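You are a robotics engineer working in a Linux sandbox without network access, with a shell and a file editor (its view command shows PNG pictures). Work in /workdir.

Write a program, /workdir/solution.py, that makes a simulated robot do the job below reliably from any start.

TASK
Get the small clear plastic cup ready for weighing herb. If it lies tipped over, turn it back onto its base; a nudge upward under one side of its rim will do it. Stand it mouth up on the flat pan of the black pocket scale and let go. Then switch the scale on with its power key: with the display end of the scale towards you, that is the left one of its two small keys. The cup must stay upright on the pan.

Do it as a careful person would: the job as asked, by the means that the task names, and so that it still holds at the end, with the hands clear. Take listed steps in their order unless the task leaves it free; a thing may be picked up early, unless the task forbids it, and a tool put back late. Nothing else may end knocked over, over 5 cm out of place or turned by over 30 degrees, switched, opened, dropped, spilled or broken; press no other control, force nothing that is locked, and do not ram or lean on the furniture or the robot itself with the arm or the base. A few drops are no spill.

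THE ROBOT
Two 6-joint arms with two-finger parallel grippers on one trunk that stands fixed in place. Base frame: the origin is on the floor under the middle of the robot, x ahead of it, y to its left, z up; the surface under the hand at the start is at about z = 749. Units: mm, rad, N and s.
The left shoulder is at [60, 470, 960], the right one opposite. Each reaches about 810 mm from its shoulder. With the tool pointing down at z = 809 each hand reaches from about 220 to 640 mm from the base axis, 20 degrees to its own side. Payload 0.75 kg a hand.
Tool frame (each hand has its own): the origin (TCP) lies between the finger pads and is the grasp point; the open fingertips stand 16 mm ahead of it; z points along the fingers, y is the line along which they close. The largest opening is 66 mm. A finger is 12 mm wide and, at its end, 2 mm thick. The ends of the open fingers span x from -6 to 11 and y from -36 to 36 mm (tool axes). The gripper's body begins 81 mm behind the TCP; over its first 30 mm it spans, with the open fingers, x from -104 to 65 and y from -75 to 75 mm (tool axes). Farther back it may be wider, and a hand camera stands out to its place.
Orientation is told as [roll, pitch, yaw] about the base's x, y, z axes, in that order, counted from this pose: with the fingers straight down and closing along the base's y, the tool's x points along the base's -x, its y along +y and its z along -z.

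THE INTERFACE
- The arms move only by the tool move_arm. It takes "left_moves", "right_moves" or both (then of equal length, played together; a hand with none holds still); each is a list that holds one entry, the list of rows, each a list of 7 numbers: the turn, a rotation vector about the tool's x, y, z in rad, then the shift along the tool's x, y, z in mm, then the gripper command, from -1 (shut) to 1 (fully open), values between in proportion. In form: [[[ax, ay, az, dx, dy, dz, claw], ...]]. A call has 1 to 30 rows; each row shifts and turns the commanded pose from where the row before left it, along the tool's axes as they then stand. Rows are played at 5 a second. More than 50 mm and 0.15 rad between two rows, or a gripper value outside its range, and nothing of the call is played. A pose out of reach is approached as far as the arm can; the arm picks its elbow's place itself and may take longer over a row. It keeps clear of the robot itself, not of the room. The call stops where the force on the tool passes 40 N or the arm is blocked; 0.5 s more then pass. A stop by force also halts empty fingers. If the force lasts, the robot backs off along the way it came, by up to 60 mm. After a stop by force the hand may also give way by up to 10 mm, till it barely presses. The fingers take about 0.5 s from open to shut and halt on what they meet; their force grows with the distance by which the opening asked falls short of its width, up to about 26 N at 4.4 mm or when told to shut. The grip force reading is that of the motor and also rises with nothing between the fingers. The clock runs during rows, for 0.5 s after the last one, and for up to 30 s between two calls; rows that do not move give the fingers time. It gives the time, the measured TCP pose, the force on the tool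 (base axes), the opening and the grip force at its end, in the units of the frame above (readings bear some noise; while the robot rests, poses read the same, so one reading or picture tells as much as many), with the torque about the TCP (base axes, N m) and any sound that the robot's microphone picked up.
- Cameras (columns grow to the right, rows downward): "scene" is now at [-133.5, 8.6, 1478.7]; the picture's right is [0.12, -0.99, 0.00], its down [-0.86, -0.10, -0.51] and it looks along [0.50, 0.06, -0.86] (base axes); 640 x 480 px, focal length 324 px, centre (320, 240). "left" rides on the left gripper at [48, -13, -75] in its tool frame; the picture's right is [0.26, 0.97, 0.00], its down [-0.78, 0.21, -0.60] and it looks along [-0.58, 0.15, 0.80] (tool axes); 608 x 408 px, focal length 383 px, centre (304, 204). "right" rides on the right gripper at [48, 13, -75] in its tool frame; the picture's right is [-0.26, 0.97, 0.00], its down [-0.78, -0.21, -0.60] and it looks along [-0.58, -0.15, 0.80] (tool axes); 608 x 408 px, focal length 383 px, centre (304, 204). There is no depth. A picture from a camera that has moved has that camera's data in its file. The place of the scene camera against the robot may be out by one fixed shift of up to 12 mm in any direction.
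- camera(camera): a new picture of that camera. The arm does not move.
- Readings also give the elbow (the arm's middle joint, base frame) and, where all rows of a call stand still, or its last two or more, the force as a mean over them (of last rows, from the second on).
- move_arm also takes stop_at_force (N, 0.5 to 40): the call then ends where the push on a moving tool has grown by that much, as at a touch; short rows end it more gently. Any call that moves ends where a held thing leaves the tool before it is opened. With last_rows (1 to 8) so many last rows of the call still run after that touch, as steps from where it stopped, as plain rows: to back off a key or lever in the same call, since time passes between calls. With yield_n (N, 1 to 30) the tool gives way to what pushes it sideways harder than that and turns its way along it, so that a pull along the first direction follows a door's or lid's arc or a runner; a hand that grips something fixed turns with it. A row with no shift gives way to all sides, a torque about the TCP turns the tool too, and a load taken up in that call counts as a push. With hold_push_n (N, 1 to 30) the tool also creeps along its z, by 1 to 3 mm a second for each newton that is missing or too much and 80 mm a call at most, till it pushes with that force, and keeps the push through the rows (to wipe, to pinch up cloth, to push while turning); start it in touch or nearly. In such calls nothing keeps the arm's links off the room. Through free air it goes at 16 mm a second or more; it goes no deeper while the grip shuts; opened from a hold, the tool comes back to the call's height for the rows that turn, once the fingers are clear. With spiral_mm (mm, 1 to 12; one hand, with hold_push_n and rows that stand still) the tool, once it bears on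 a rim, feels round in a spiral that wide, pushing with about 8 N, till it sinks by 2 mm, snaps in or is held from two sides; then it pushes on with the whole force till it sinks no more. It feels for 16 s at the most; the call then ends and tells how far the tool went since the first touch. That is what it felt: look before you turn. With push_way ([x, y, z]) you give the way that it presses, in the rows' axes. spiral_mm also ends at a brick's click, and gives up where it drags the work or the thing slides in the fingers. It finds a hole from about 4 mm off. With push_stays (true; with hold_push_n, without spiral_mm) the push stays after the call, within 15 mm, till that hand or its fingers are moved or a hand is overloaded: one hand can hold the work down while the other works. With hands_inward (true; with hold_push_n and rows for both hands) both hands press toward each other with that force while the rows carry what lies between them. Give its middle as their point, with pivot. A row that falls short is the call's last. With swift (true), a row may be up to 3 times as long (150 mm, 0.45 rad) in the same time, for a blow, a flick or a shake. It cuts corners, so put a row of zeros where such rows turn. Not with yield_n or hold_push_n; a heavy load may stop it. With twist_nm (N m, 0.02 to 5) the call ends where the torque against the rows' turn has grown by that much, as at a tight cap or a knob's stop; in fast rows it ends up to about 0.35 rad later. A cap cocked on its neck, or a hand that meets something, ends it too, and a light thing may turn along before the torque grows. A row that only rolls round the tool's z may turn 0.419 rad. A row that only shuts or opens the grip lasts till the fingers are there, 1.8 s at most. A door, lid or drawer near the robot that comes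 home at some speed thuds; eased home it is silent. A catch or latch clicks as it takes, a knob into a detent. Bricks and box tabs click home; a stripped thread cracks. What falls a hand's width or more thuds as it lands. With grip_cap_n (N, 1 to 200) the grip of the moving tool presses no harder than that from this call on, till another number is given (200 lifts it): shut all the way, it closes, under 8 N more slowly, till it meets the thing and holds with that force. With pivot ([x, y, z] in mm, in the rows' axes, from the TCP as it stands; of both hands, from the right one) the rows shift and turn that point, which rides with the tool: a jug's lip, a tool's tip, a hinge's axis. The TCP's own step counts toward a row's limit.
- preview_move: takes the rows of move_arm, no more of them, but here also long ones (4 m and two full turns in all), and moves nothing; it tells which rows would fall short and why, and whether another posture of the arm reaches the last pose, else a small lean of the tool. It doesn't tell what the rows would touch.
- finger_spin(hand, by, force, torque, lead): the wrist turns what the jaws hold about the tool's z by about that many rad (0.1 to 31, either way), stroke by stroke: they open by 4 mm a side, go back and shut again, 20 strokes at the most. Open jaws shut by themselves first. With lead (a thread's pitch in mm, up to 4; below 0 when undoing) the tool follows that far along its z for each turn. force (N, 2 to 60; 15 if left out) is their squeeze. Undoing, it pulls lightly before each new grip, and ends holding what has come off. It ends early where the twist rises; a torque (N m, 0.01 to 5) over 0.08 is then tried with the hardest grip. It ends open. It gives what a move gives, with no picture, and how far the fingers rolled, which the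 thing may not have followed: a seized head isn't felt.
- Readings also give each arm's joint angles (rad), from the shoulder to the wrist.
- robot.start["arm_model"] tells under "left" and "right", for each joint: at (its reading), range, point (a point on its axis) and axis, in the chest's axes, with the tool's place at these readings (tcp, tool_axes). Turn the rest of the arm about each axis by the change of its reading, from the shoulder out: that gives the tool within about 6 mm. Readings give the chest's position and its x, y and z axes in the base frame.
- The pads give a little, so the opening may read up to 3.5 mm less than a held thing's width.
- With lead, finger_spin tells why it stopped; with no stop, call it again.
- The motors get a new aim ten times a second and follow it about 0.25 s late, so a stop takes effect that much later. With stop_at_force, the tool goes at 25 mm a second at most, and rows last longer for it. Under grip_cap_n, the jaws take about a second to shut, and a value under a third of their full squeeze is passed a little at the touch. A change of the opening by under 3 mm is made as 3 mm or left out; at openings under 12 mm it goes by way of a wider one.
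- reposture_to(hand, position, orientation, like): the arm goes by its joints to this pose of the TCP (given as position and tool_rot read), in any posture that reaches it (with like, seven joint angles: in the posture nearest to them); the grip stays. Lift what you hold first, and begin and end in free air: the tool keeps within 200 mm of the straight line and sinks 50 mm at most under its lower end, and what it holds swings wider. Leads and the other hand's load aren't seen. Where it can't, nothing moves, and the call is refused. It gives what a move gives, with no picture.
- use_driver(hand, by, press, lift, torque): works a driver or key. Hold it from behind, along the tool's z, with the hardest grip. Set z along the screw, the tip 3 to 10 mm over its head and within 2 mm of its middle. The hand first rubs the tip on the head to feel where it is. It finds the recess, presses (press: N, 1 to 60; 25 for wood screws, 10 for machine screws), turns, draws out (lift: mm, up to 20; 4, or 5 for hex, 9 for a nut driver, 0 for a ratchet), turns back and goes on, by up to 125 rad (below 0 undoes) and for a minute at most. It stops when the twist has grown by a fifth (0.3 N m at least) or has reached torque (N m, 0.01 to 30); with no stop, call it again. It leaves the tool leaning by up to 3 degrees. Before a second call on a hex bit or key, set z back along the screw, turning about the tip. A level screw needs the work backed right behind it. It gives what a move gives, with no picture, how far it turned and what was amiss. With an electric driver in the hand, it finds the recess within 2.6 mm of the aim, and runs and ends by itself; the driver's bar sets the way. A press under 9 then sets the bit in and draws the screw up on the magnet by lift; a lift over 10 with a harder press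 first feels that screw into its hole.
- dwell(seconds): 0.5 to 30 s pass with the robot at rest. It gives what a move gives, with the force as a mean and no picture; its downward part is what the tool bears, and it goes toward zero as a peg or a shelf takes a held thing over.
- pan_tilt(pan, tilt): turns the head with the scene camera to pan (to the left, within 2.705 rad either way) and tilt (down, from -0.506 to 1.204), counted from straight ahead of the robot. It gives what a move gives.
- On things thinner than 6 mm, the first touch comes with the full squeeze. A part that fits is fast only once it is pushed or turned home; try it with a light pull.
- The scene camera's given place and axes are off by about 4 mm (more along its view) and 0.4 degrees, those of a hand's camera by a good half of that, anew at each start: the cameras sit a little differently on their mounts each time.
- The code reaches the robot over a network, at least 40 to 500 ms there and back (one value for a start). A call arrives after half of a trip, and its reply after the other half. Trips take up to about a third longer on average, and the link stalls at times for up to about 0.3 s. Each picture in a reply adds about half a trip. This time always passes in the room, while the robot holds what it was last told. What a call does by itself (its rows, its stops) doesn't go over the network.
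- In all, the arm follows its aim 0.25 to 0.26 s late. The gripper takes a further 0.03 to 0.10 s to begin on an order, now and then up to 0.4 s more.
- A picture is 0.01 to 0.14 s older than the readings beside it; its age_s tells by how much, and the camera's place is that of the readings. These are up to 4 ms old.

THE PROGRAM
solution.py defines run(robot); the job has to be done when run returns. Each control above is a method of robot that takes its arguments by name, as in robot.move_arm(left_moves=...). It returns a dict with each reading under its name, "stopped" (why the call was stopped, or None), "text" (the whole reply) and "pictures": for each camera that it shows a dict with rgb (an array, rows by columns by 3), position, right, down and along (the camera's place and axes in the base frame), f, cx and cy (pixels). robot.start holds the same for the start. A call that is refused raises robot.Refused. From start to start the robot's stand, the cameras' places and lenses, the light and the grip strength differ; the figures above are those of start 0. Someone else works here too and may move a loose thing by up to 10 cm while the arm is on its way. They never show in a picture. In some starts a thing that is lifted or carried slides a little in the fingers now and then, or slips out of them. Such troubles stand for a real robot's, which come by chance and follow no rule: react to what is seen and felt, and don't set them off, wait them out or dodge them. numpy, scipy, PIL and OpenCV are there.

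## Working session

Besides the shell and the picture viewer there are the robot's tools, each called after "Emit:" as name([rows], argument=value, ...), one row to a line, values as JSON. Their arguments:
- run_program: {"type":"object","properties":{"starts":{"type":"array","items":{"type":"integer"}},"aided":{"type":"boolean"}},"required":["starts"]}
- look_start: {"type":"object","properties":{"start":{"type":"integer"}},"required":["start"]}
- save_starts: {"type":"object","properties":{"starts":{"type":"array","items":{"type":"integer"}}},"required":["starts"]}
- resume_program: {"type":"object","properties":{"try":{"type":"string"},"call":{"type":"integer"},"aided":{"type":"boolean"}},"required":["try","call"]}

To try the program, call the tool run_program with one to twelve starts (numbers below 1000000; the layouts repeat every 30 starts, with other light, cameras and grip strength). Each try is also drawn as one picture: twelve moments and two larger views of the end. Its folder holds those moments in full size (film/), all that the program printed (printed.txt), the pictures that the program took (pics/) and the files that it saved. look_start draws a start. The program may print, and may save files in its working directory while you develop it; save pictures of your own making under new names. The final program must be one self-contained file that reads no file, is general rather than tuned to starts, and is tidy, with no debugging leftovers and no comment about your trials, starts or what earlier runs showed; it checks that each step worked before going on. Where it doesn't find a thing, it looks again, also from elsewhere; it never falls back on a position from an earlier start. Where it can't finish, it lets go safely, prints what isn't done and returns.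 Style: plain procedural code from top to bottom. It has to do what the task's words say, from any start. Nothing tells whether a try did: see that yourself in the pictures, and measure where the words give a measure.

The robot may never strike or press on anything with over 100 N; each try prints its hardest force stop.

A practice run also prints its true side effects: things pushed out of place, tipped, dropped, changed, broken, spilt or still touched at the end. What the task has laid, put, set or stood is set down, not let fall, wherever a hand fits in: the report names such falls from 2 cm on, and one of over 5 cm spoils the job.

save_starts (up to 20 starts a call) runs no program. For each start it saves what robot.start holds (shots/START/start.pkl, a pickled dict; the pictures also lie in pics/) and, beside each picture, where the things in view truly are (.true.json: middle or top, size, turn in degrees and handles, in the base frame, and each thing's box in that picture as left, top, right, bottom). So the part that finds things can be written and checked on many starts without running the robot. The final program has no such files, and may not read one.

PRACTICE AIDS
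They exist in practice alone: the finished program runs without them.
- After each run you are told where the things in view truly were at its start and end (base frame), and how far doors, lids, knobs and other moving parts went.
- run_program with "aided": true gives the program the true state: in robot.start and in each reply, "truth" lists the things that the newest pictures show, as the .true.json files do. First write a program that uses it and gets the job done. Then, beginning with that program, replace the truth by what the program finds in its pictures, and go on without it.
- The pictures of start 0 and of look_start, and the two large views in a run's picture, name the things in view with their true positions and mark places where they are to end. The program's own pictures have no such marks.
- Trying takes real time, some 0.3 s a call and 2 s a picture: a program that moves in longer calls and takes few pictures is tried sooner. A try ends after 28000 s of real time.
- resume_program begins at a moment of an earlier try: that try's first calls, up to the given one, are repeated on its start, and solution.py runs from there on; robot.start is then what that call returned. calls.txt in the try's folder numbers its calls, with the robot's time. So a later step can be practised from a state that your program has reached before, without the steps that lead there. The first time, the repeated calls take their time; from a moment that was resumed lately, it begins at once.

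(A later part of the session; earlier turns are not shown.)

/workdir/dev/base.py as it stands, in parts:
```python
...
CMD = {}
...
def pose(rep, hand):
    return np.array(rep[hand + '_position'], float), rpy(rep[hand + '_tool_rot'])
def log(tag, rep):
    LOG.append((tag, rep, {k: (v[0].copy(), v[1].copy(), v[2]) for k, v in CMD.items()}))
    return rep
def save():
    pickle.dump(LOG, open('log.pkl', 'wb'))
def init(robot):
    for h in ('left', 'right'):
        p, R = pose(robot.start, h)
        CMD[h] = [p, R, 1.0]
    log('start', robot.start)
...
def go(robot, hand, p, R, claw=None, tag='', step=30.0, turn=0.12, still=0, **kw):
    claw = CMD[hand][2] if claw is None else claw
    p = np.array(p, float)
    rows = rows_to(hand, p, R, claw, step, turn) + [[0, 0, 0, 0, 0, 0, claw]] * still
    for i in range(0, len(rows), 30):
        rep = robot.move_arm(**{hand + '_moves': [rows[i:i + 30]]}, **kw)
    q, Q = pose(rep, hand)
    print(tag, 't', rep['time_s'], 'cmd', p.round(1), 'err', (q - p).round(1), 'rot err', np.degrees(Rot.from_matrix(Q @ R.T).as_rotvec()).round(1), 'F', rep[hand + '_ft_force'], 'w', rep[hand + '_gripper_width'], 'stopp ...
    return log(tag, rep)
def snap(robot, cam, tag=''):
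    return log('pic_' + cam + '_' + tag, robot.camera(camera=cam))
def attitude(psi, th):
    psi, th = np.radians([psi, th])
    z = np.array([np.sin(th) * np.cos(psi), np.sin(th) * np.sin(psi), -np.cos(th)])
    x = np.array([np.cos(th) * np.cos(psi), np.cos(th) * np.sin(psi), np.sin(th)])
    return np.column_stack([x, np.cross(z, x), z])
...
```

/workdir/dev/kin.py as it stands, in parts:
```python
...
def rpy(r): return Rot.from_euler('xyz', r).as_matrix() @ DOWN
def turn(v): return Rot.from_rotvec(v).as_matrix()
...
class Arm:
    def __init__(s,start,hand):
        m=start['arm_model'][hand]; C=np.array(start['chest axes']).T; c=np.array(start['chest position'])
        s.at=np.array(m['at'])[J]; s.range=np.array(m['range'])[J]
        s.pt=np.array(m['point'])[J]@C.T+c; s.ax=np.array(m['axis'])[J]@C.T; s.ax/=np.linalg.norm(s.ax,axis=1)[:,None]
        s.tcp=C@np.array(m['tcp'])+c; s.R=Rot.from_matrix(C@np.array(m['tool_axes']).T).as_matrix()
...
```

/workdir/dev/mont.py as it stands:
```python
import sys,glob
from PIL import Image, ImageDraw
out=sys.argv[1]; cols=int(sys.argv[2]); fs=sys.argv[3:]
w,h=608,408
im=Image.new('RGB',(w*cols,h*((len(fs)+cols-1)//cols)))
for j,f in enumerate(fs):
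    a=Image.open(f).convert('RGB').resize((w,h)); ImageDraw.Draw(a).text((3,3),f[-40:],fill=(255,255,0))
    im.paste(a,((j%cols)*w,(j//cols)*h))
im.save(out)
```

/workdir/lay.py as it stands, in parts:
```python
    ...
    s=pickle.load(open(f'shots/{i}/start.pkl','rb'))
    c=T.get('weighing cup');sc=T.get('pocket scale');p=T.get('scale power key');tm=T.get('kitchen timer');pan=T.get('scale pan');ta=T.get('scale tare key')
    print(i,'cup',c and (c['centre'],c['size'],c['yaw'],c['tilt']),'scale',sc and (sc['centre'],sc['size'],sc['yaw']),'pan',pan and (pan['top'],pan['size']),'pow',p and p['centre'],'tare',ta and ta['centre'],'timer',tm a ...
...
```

View /tmp/a.png

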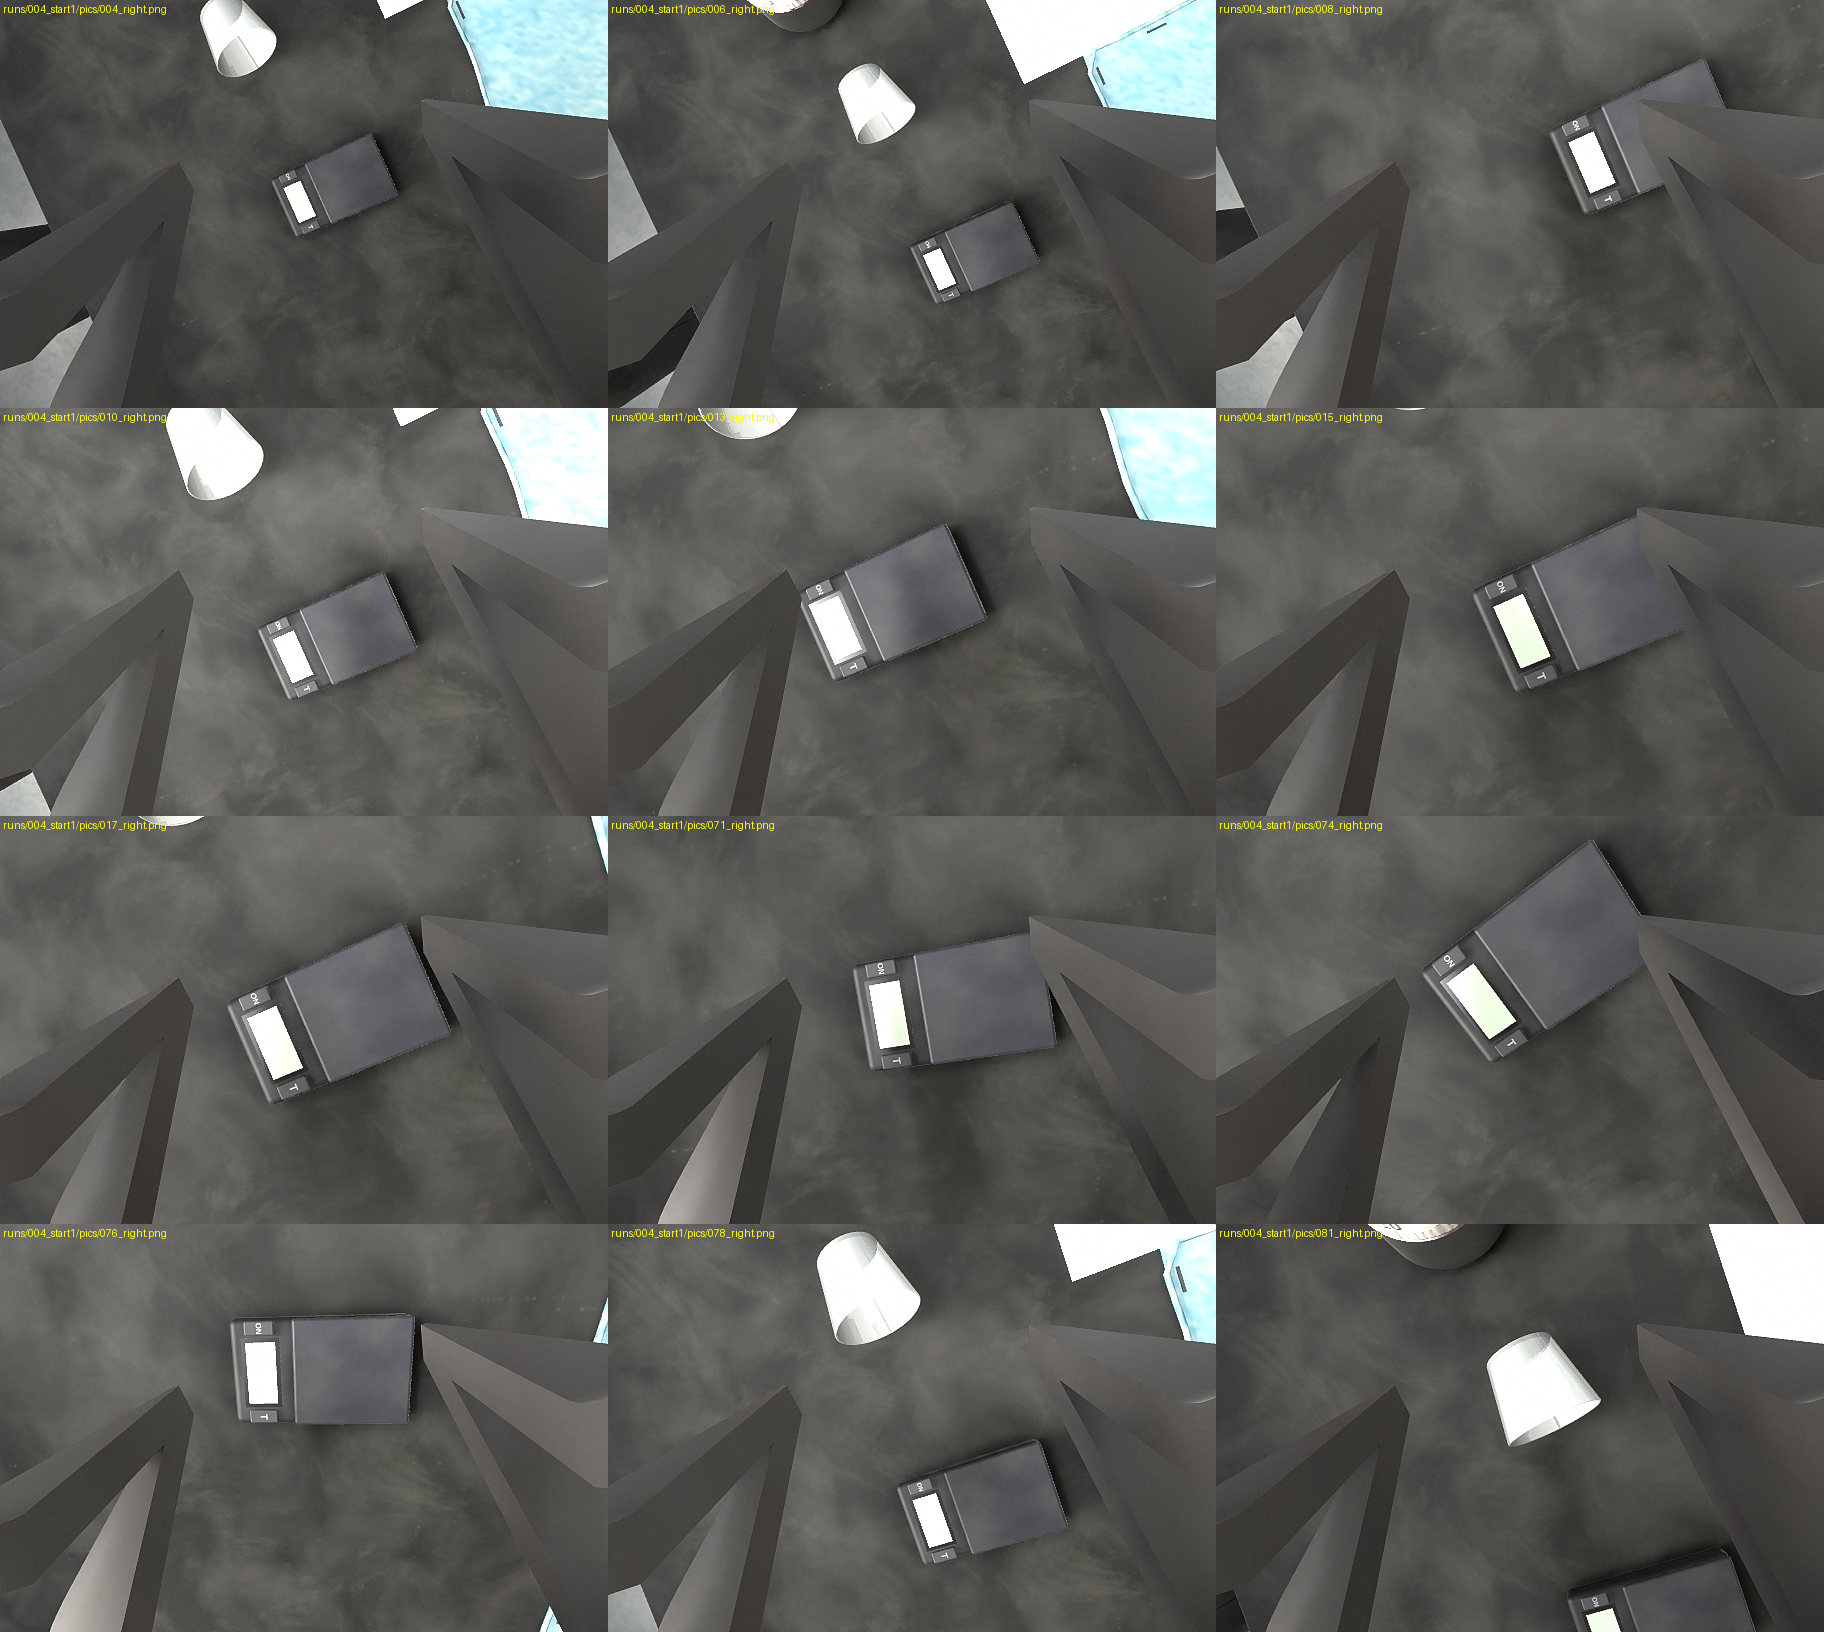

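```bash
cd /workdir; cat > dev/ba.py <<'E'
import sys;sys.path.insert(0,'dev')
from kin import *
import pickle, cv2
from scipy.optimize import least_squares
from scipy.sparse import lil_matrix
np.set_printoptions(suppress=True,precision=1,linewidth=200)
def camR(p): return np.column_stack([p['right'],p['down'],p['along']])
def proj(c,R,X,p):
    v=(X-c)@R
    return v[...,:2]/v[...,2:]*p['f']+[p['cx'],p['cy']]
def back(c,R,uv,p,z):
    d=np.c_[(uv-[p['cx'],p['cy']])/p['f'],np.ones(len(uv))]@R.T
    return c+d*((z-c[2])/d[:,2])[:,None]
def subquad(g,quad):
    lines=[]
    for i in range(4):
        a,b=quad[i],quad[(i+1)%4]; t=(b-a)/np.linalg.norm(b-a); n=np.array([t[1],-t[0]])
        if n@(a-quad.mean(0))<0:n=-n
        s=np.linspace(.15,.85,15)[:,None]; base=a+(b-a)*s; o=np.arange(-4,4.01,.25)
        P=(base[:,None]+o[None,:,None]*n).astype('f4')
        v=cv2.remap(g,P[...,0],P[...,1],cv2.INTER_LINEAR)
        w=np.maximum(-np.gradient(v,axis=1),0);w=np.maximum(w-.4*w.max(1,keepdims=True),0)
        pts=base+((w*o).sum(1)/(w.sum(1)+1e-9))[:,None]*n
        m=pts.mean(0);nn=np.linalg.svd(pts-m)[2][1];lines.append(np.r_[nn,-nn@m])
    X=np.array([np.cross(lines[i-1],lines[i]) for i in range(4)])
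    return X[:,:2]/X[:,2:]+0.5
def display(p,corners):
    c,R=np.array(p['position']),camR(p);exp=proj(c,R,corners,p)
    g=p['rgb'][...,1].astype('f4');best=None
    for th in (235,200,160,120):
      for k in cv2.findContours((g>th).astype('u1'),cv2.RETR_EXTERNAL,cv2.CHAIN_APPROX_NONE)[0]:
        a=cv2.contourArea(k);A=cv2.contourArea(exp.astype('f4'))
        if not .75<a/A<1.25 or np.linalg.norm(k.mean((0,1))-exp.mean(0))>60:continue
        q=cv2.approxPolyDP(k,.04*cv2.arcLength(k,True),True)[:,0].astype(float)
        if len(q)!=4 or q.min()<3 or q[:,1].max()>404:continue
        q=subquad(g,q);e=exp-exp.mean(0)+q.mean(0)
        return q[[np.linalg.norm(q-x,axis=1).argmin() for x in e]]
def fingermask(hand):
    m=np.full((408,608),255,'u1')
    for poly in ([(0,230),(175,125),(215,170),(170,408),(0,408)],[(405,65),(608,85),(608,408),(555,408),(405,140)]):
        poly=np.array(poly)
        if hand=='left':poly[:,0]=608-poly[:,0]
        cv2.fillPoly(m,[poly],0)
    return m
def solve(L,hand='right'):
    sc=[t for t in L[0][1]['truth'] if t['name']=='pocket scale'][0]['centre']
    C=np.array([sc[0]-24,sc[1],761.5])+np.array([[-6.25,-13,0],[-6.25,13,0],[6.25,13,0],[6.25,-13,0]])
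    V=[];last=None
    for tag,rep,c in L:
        if hand+'_position' in rep:last=rep;lt=tag
        if tag.startswith('pic_'+hand):V.append((lt,last,rep['pictures'][hand]))
    sift=cv2.SIFT_create(1500,contrastThreshold=0.004);F=[]
    for _,_,p in V:
        g=p['rgb'].astype('f4').mean(2);lg=np.log(cv2.GaussianBlur(g,(0,0),1.0)+10)
        m=fingermask(hand);m[cv2.dilate((g>1.7*np.median(g)).astype('u1'),np.ones((25,25)))>0]=0
        box=np.array(sc)+np.array([[-45,-30,6],[-45,30,6],[45,30,6],[45,-30,6]])
        cv2.fillPoly(m,[proj(np.array(p['position']),camR(p),box,p).astype('i4')],0)
        h=np.clip(128+500*(lg-cv2.GaussianBlur(lg,(0,0),20)),0,255).astype('u1')
        k,d=sift.detectAndCompute(h,m);F.append((np.array([x.pt for x in k])+.25,d))
    M=[];bf=cv2.BFMatcher()
    for i in range(len(V)):
        for j in range(i):
            ms=[(a.queryIdx,a.trainIdx) for a,b in bf.knnMatch(F[i][1],F[j][1],k=2) if a.distance<.8*b.distance]
            if len(ms)<10:continue
            a=F[i][0][[m[0] for m in ms]];b=F[j][0][[m[1] for m in ms]]
            pi,pj=V[i][2],V[j][2]
            ok=np.linalg.norm(back(np.array(pi['position']),camR(pi),a,pi,749)-back(np.array(pj['position']),camR(pj),b,pj,749),axis=1)<25
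            if ok.sum()<10:continue
            H,inl=cv2.findHomography(a[ok],b[ok],cv2.RANSAC,1.5);inl=inl.ravel()>0
            if inl.sum()>=10:M.append((i,j,a[ok][inl][:60],b[ok][inl][:60]))
    D=[display(p,C) for _,_,p in V]
    def cams(x):return [(np.array(p['position'])+x[6*i:6*i+3],turn(x[6*i+3:6*i+6]/57.3)@camR(p)) for i,(_,_,p) in enumerate(V)]
    def res(x):
        K=cams(x);r=[x/30]
        for i,j,a,b in M:r.append((proj(*K[j],back(*K[i],a,V[i][2],749),V[j][2])-b).ravel())
        for i,d in enumerate(D):
            if d is not None:r.append(2*(proj(*K[i],C,V[i][2])-d).ravel())
        return np.concatenate(r)
    s=least_squares(res,np.zeros(6*len(V)));s=least_squares(res,s.x,loss='soft_l1')
    print('pairs',len(M),'matches',sum(len(m[2]) for m in M),'rms',np.sqrt(np.mean(s.fun**2)).round(2))
    out=[]
    for i,(c,R) in enumerate(cams(s.x)):
        tag,rep,p=V[i];dR=turn(s.x[6*i+3:6*i+6]/57.3);t=np.array(rep[hand+'_position']);T=rpy(rep[hand+'_tool_rot'])
        tt=c+dR@(t-p['position'])
        print(tag.ljust(4),'tcp err',tt-t,'rot base',s.x[6*i+3:6*i+6],'rot tool',T.T@s.x[6*i+3:6*i+6],'disp',None if D[i] is None else np.abs(proj(c,R,C,p)-D[i]).max().round(1),sum(len(m[2]) for m in M if i in m[:2]))
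        out.append((tag,rep,p,c,R,tt,dR@T))
    return out
if __name__=='__main__':
    for d in sys.argv[1:]:
        pickle.dump(solve(pickle.load(open(d+'/log.pkl','rb'))),open(d+'/ba.pkl','wb'))
E
time python3 dev/ba.py runs/004_start[0-3]
```

```text
pairs 34 matches 588 rms 1.32
v0   tcp err [ 4.5 -4.4  2.1] rot base [ 4.   1.9 -5.1] rot tool [-0.7  3.4  5.8] disp 0.7 161
v1   tcp err [ 1.9 -5.   3.2] rot base [ 4.4  1.6 -4.6] rot tool [-0.5  3.8  5.3] disp 0.9 110
v2   tcp err [ 7.1 -4.7  1.5] rot base [ 3.   1.5 -5.9] rot tool [-1.4  2.6  6.1] disp 0.8 163
v3   tcp err [ 5.9 -5.2  2.5] rot base [ 3.5  1.5 -5.5] rot tool [-1.2  3.   5.8] disp 2.6 137
v4   tcp err [ 7.3 -8.   1.3] rot base [ 3.4  1.1 -6.2] rot tool [-2.1  2.9  6.2] disp 5.3 90
v5   tcp err [ 7.9 -6.4  2.1] rot base [ 2.7  1.2 -6.1] rot tool [-2.   2.3  6. ] disp 1.6 147
v6   tcp err [ 8.8 -8.4  1.5] rot base [ 2.7  1.3 -6.5] rot tool [-2.3  2.2  6.4] disp 7.9 79
w0   tcp err [ 8.3 -5.7  2.3] rot base [ 2.9  1.  -6.4] rot tool [-2.7  3.   5.8] disp 7.4 69
w1   tcp err [ 1.9 -3.8  1.8] rot base [ 4.4  0.9 -5.6] rot tool [0.2 3.6 6.2] disp 7.3 97
w2   tcp err [ 2.  -0.3  2.8] rot base [ 3.9  1.3 -5. ] rot tool [-1.2  4.   4.9] disp 2.7 26
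w3   tcp err [ 5.5 -4.5  3.7] rot base [ 3.8  1.5 -5.4] rot tool [-1.2  3.6  5.6] disp 1.1 97
w4   tcp err [0. 0. 0.] rot base [0. 0. 0.] rot tool [0. 0. 0.] disp None 0
pairs 64 matches 3190 rms 0.58
v0   tcp err [0.5 4.5 3.8] rot base [-2.2 -1.2  2.8] rot tool [ 0.2 -1.8 -3.3] disp 0.2 578
v1   tcp err [0.7 5.6 3.7] rot base [-2.3 -1.5  2.5] rot tool [-0.2 -1.8 -3.2] disp 0.2 586
v2   tcp err [-2.1  4.9  2.3] rot base [-1.8 -1.2  3.3] rot tool [ 0.5 -1.5 -3.6] disp 0.4 610
v3   tcp err [-0.4  5.4  2.5] rot base [-2.  -1.3  2.9] rot tool [ 0.2 -1.6 -3.4] disp 0.3 619
v4   tcp err [-0.8  5.4  1.6] rot base [-2.  -1.2  3.2] rot tool [ 0.5 -1.6 -3.6] disp 6.4 609
v5   tcp err [-1.6  5.6  1.4] rot base [-1.8 -1.2  3.3] rot tool [ 0.5 -1.5 -3.6] disp 0.4 482
v6   tcp err [-1.9  5.8  1.2] rot base [-1.8 -1.2  3.3] rot tool [ 0.6 -1.4 -3.6] disp 0.3 490
w0   tcp err [-1.8  5.   0.8] rot base [-1.8 -1.1  3.2] rot tool [ 0.9 -1.8 -3.3] disp 0.2 606
w1   tcp err [1.4 4.4 1.4] rot base [-2.1 -1.2  3.1] rot tool [-0.6 -1.5 -3.6] disp 0.3 533
w2   tcp err [0.2 4.3 1.4] rot base [-2.  -1.   2.7] rot tool [ 0.3 -2.1 -2.8] disp 0.5 529
w3   tcp err [-0.3  5.6  2. ] rot base [-2.  -1.5  2.8] rot tool [ 0.  -1.8 -3.3] disp 0.2 494
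w4   tcp err [-1.6  6.3  1.9] rot base [-1.6 -1.8  2.6] rot tool [-0.2 -1.3 -3.3] disp None 244
pairs 58 matches 1879 rms 0.76
v0   tcp err [ 3.  -5.1  8.2] rot base [ 1.   2.2 -0.4] rot tool [1.8 0.4 1.7] disp 0.3 441
v1   tcp err [ 4.3 -3.9  7.5] rot base [ 0.3  2.5 -0.2] rot tool [ 1.9 -0.4  1.6] disp 0.4 409
v2   tcp err [ 2.9 -4.   7.4] rot base [ 1.   2.1 -0.7] rot tool [1.5 0.5 1.8] disp 0.4 314
v3   tcp err [ 4.9 -4.2  7.5] rot base [ 0.9  2.4 -0.4] rot tool [1.9 0.3 1.9] disp 0.4 445
v4   tcp err [ 6.3 -3.9  8.2] rot base [ 1.6  2.1 -0.6] rot tool [1.6 1.  1.9] disp 7.0 355
v5   tcp err [ 5.3 -3.6  7.2] rot base [ 1.3  2.2 -0.7] rot tool [1.6 0.7 1.9] disp 0.4 313
v6   tcp err [ 6.1 -3.1  7.2] rot base [ 1.5  2.2 -0.7] rot tool [1.6 0.9 2. ] disp 0.8 260
w0   tcp err [ 5.9 -3.2  8.9] rot base [ 1.8  2.2 -0.7] rot tool [1.5 1.8 1.8] disp 0.4 292
w1   tcp err [ 4.6 -6.7  3.6] rot base [ 0.1  2.8 -1.2] rot tool [ 1.9 -1.1  2.1] disp 4.2 268
w2   tcp err [ 3.2 -4.6  7.7] rot base [ 0.8  2.8 -0.7] rot tool [2.2 1.3 1.5] disp 0.5 233
w3   tcp err [ 4.4 -4.2  7.3] rot base [ 0.8  2.3 -0.4] rot tool [1.8 0.4 1.7] disp 0.4 337
w4   tcp err [ 4.6 -3.9  5.7] rot base [ 0.4  2.3 -0.5] rot tool [ 1.6 -0.   1.7] disp None 91
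pairs 59 matches 2355 rms 0.73
v0   tcp err [ 1.1 -1.4  8.4] rot base [ 2.7 -0.4 -3.5] rot tool [-1.8  2.7  3. ] disp 0.2 460
v1   tcp err [0.6 1.4 8.8] rot base [ 2.9 -0.2 -3.3] rot tool [-1.4  2.8  3. ] disp 0.5 455
v2   tcp err [ 1.5 -2.   5.4] rot base [ 2.1 -0.6 -3.9] rot tool [-2.2  2.2  3.3] disp 0.2 491
v3   tcp err [ 2.7 -1.6  6.1] rot base [ 2.4 -0.4 -3.7] rot tool [-2.   2.4  3.2] disp 1.9 482
v4   tcp err [ 3.8 -4.   3.8] rot base [ 1.9 -0.6 -4.1] rot tool [-2.5  2.   3.2] disp 9.7 429
v5   tcp err [ 3.2 -2.9  3.4] rot base [ 1.9 -0.5 -4.1] rot tool [-2.3  2.   3.3] disp 0.4 404
v6   tcp err [ 3.9 -3.9  2.9] rot base [ 1.6 -0.5 -4.1] rot tool [-2.5  1.6  3.3] disp 1.0 353
w0   tcp err [ 4.1 -2.1  3.2] rot base [ 1.7 -0.6 -4. ] rot tool [-2.8  1.8  3. ] disp 2.2 451
w1   tcp err [0.1 0.4 4.2] rot base [ 2.8 -0.8 -3.5] rot tool [-0.9  2.9  3.4] disp 9.2 421
w2   tcp err [0.5 2.2 3.9] rot base [ 2.7 -0.5 -3.3] rot tool [-2.1  2.6  2.7] disp 0.3 288
w3   tcp err [2.3 1.2 6.5] rot base [ 2.4 -0.2 -3.6] rot tool [-1.8  2.5  3.1] disp 0.4 324
w4   tcp err [1.5 3.  6.1] rot base [ 2.4  0.1 -3.5] rot tool [-1.6  2.3  3.2] disp None 152
real	0m11.353s
user	0m19.303s
sys	0m0.542s
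```

```bash
cd /workdir; sed -i "s/^    print(tag, 't', rep/    0 and print(tag, 't', rep/" dev/base.py; cat dev/base.py > solution.py; cat >> solution.py <<'E'
def run(robot):
    init(robot)
    flip = np.diag([-1., -1, 1])
    go(robot, 'left', [400, 200, 1080], attitude(0, 75) @ flip, tag='l')
    go(robot, 'right', [400, -200, 1080], attitude(0, 75) @ flip, tag='r')
    for c in (1, 0.3, -0.4, -1):
        for h in ('right', 'left'):
            go(robot, h, CMD[h][0], CMD[h][1], claw=c, tag='c', still=4); snap(robot, h)
    go(robot, 'left', [330, 60, 1100], attitude(-30, 60) @ flip, claw=1, tag='l')
    for k, a in enumerate([(0, 0), (-90, 0)]):
        go(robot, 'right', [450, -70, 1090], attitude(*a) @ flip if k == 0 else attitude(90, 0), claw=-1, tag='r', still=2); snap(robot, 'left')
    go(robot, 'right', [450, -70, 1090], attitude(140, 0), claw=-1, tag='r', still=2); snap(robot, 'left')
    go(robot, 'right', [450, -70, 1090], attitude(230, 0), claw=-1, tag='r', still=2); snap(robot, 'left')
    save()
E
```

```text
(no output)
```

Emit:
run_program(starts=[4])

```text
start 4: the program ran to its end; ended at 40 s after 27 calls; force stops 0; side effects: none; picture: runs/005_start4/film.png
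truly, at the start (base frame, mm): weighing cup middle [363.0, 64.0, 767.0], turned -158.0 degrees; scale pan top [392.0, -50.0, 763.0], turned -90.0 degrees; scale power key middle [356.0, -32.0, 761.0], slid to -0.0 (shut 0.0, open 1.0); dial middle [350.0, 160.0, 797.0], turned to -0.0 degrees (shut 0.0, open 355.0); kitchen timer middle [350.0, 160.0, 766.0], turned -90.0 degrees; scale tare key middle [356.0, -68.0, 761.0], slid to -0.0 (shut 0.0, open 1.0); pocket scale middle [380.0, -50.0, 756.0], turned -90.0 degrees; spare plastic liner sheet middle [565.0, 121.0, 749.0], its own corners [[455.0, 206.0, 749.0], [455.0, 36.0, 749.0], [675.0, 36.0, 750.0], [675.0, 206.0, 749.0]], 100% lying open; tea bag middle [510.0, 295.0, 753.0]; wooden pestle middle [613.0, -273.0, 766.0], turned 16.0 degrees; tea bag middle [600.0, 285.0, 753.0]; sealed sachet middle [713.0, -113.0, 797.0], turned -94.0 degrees; sealed sachet middle [713.0, -105.0, 797.0], turned -94.0 degrees; sealed sachet middle [713.0, -101.0, 796.0], turned -94.0 degrees; sealed sachet middle [714.0, -109.0, 796.0], turned -94.0 degrees; sealed sachet middle [714.0, -131.0, 797.0], turned -94.0 degrees
truly, at the end (base frame, mm): weighing cup middle [363.0, 64.0, 767.0], turned -158.0 degrees; scale pan top [392.0, -50.0, 763.0], turned -90.0 degrees; dial middle [350.0, 160.0, 797.0], turned to -0.0 degrees (shut 0.0, open 355.0); pocket scale middle [380.0, -50.0, 756.0], turned -90.0 degrees; kitchen timer middle [350.0, 160.0, 766.0], turned -90.0 degrees; sealed sachet middle [713.0, -113.0, 797.0], turned -94.0 degrees; sealed sachet middle [713.0, -105.0, 797.0], turned -94.0 degrees; sealed sachet middle [713.0, -101.0, 796.0], turned -94.0 degrees; sealed sachet middle [715.0, -88.0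, 797.0], turned -94.0 degrees; sealed sachet middle [715.0, -96.0, 797.0], turned -94.0 degrees; sealed sachet middle [714.0, -92.0, 796.0], turned -94.0 degrees; sealed sachet middle [714.0, -109.0, 796.0], turned -94.0 degrees; wooden pestle middle [613.0, -273.0, 766.0], turned 16.0 degrees; sealed sachet middle [714.0, -131.0, 797.0], turned -94.0 degrees; sealed sachet middle [716.0, -118.0, 797.0], turned -94.0 degrees; sealed sachet middle [716.0, -123.0, 797.0], turned -94.0 degrees
truly, parts that move: scale power key slides from 0 (shut) to 1 (open) mm: -0 at the start, -0 to -0 on the way, -0 at the end; dial turns from 0 (shut) to 355 (open) degrees: -0 at the start, -0 to -0 on the way, -0 at the end; scale tare key slides from 0 (shut) to 1 (open) mm: -0 at the start, -0 to -0 on the way, -0 at the end
```

```bash
cd /workdir; python3 dev/mont.py /tmp/a.png 3 $(ls runs/005_start4/pics/*right.png | tail -4) $(ls runs/005_start4/pics/*left.png | tail -8 | sed -n '1p;5,8p')
```

```text
(no output)
```

View /tmp/a.png

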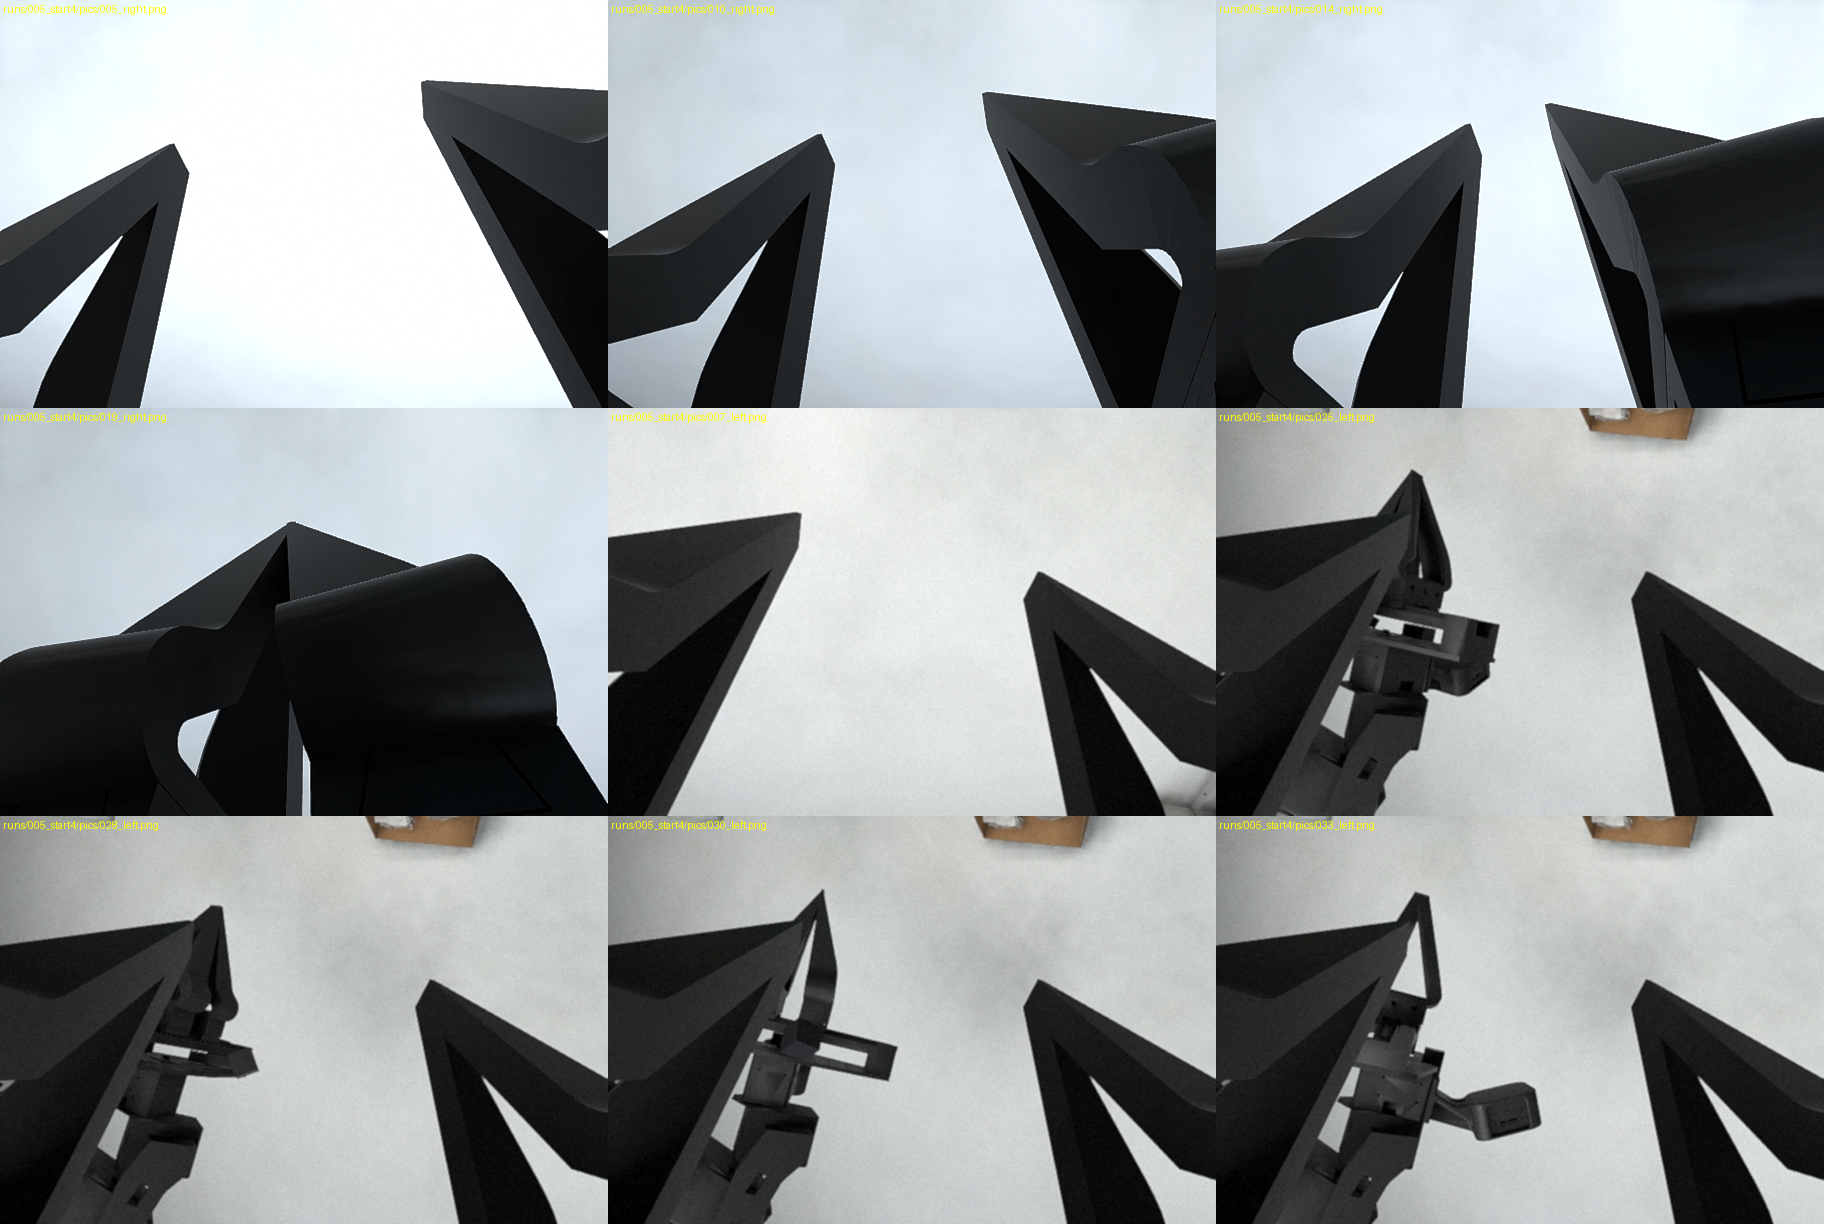

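```bash
cd /workdir; cat > /tmp/f.py <<'E'
import sys;sys.path.insert(0,'dev')
from ba import *
np.set_printoptions(precision=2)
L=pickle.load(open('runs/005_start4/log.pkl','rb'))
for hand in ('right','left'):
  V=[]
  for tag,rep,c in L:
    if hand+'_position' in rep:last=rep
    if tag.startswith('pic_'+hand):V.append((last,rep['pictures'][hand]))
  V=V[:4];cams=[]
  for rep,p in V:
    t=np.array(rep[hand+'_position']);T=rpy(rep[hand+'_tool_rot'])
    cams.append((T.T@(p['position']-t),T.T@camR(p),rep[hand+'_gripper_width'],p))
  print(hand,cams[0][0],cams[0][1].T.round(4).tolist(),[c[2] for c in cams])
  if hand=='left':break
  def tri(obs,s):
    def r(X):return np.concatenate([proj(c,R,X+[0,s*w/2,0],p)-o for (c,R,w,p),o in zip(cams,obs) if o is not None])
    x=least_squares(r,np.zeros(3));return x.x,np.abs(x.fun).max().round(1)
  print('A-',tri([(175,144),(214.5,134),(254.5,124),None],-1))
  print('B-',tri([(189,173),(227,163.5),(266,154),None],-1))
  print('hole-',tri([(157,202),(202,192),(247,182),None],-1))
  print('knuckle-',tri([None,(78,251),(146,236),(218,221)],-1))
  print('holecorner-',tri([(19,333),(88,321),(162,308),(239,295)],-1))
  print('A+',tri([(421,82),(374.5,93.5),(329.5,104.5),None],1))
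  print('B+',tri([(424,119),(379.5,129),None,None],1))
  print('hole+',tri([(453,137),(399,149),None,None],1))
  print('knuckle+',tri([(580,142),(478,165),(382,186),None],1))
  # silhouette lines
  def edge(k,a,b):
    g=cams[k][3]['rgb'].astype('f4').mean(2);a=np.array(a,float);b=np.array(b,float);t=(b-a)/np.linalg.norm(b-a);n=np.array([t[1],-t[0]])
    base=a+(b-a)*np.linspace(.1,.9,20)[:,None];o=np.arange(-6,6.01,.25);P=(base[:,None]+o[None,:,None]*n).astype('f4')
    v=cv2.remap(g,P[...,0],P[...,1],cv2.INTER_LINEAR);w=np.abs(np.gradient(v,axis=1));w=np.maximum(w-.4*w.max(1,keepdims=True),0)
    pts=base+((w*o).sum(1)/w.sum(1))[:,None]*n+.5
    c,R,wd,p=cams[k];d=np.c_[(pts-[304,204])/p['f'],np.ones(20)]@R.T
    return np.linalg.svd(d)[2][2],c,wd
  def line(segs,s):
    E=[edge(k,*sg) for k,sg in enumerate(segs) if sg]
    out=[]
    for z in (16,0,-15,-30):
        A=np.array([n[:2] for n,c,w in E]);b=np.array([n@(c-[0,s*w/2,z]) for n,c,w in E]);out.append(np.r_[np.linalg.lstsq(A,b,rcond=None)[0],z])
    return np.array(out).round(1).tolist()
  print('outer+x -',line([((172,144),(0,231)),((211,134),(0,249)),((252,124),(54,241)),((288,114),(122,225))],-1))
  print('inner-x -',line([((189,173),(140,407)),((227,163),(192,407)),((266,154),(245,407)),None],-1))
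  print('outer+x +',line([((428,80),(607,90)),((380,92),(607,120)),((334,103),(508,140)),((295,114),(418,158))],1))
  print('inner-x +',line([((424,119),(576,407)),((379,129),(495,407)),((336,140),(421,407)),None],1))
E
python3 /tmp/f.py
```

```text
right [ 46.65  12.42 -75.33] [[-0.2561, 0.9667, -0.0019], [-0.7751, -0.2065, -0.5971], [-0.5776, -0.1515, 0.8022]] [65.9, 42.8, 20.2, 0.0]
A- (array([ 8.56, -0.24, 16.47]), np.float64(1.2))
B- (array([ 0.09,  0.22, 14.96]), np.float64(1.1))
hole- (array([ 3.54, -1.69, -2.66]), np.float64(1.1))
knuckle- (array([ 18.35,  -6.47, -35.93]), np.float64(2.2))
holecorner- (array([ 11.9 ,  -5.01, -43.33]), np.float64(2.2))
A+ (array([ 7.57, -0.62, 19.1 ]), np.float64(1.3))
B+ (array([-1.57, -1.03, 17.03]), np.float64(0.6))
hole+ (array([ 2.02,  0.86, -1.04]), np.float64(0.8))
knuckle+ (array([ 17.84,   5.45, -35.07]), np.float64(2.0))
outer+x - [[9.8, 1.6, 16.0], [13.0, -5.8, 0.0], [16.0, -12.6, -15.0], [19.0, -19.5, -30.0]]
inner-x - [[0.1, 0.3, 16.0], [-5.7, -1.4, 0.0], [-11.1, -3.0, -15.0], [-16.5, -4.6, -30.0]]
outer+x + [[8.7, 0.9, 16.0], [11.8, 8.1, 0.0], [14.7, 14.8, -15.0], [17.6, 21.5, -30.0]]
inner-x + [[-3.2, -0.6, 16.0], [-9.2, 0.9, 0.0], [-14.8, 2.4, -15.0], [-20.4, 3.9, -30.0]]
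left [ 48.47 -12.42 -74.93] [[0.2558, 0.9667, 0.0001], [-0.7748, 0.2052, -0.5979], [-0.5781, 0.1529, 0.8016]] [65.9, 42.8, 20.2, 0.0]
```

```bash
cd /workdir; cat > /tmp/r.py <<'E'
import sys;sys.path.insert(0,'dev')
from ba import *
rows=[]
for st in range(4):
    B=pickle.load(open(f'runs/004_start{st}/ba.pkl','rb'));L=pickle.load(open(f'runs/004_start{st}/log.pkl','rb'))
    sc=[t for t in L[0][1]['truth'] if t['name']=='pocket scale'][0]['centre']
    row=[]
    for k in (0,3,4,6,8,9):
        tag,rep,p,c,R,_,_=B[k]
        v,u=np.meshgrid(np.arange(28,-28,-.2),np.arange(66,-18,-.2))
        X=np.stack([u+sc[0]-24,v+sc[1],0*u+762],-1);P=(proj(c,R,X,p)-.5).astype('f4')
        row.append(cv2.remap(p['rgb'],P[...,0],P[...,1],cv2.INTER_CUBIC))
    rows.append(np.hstack(row))
cv2.imwrite('/tmp/a.png',np.vstack(rows)[...,::-1])
E
python3 /tmp/r.py
```

```text
(no output)
```

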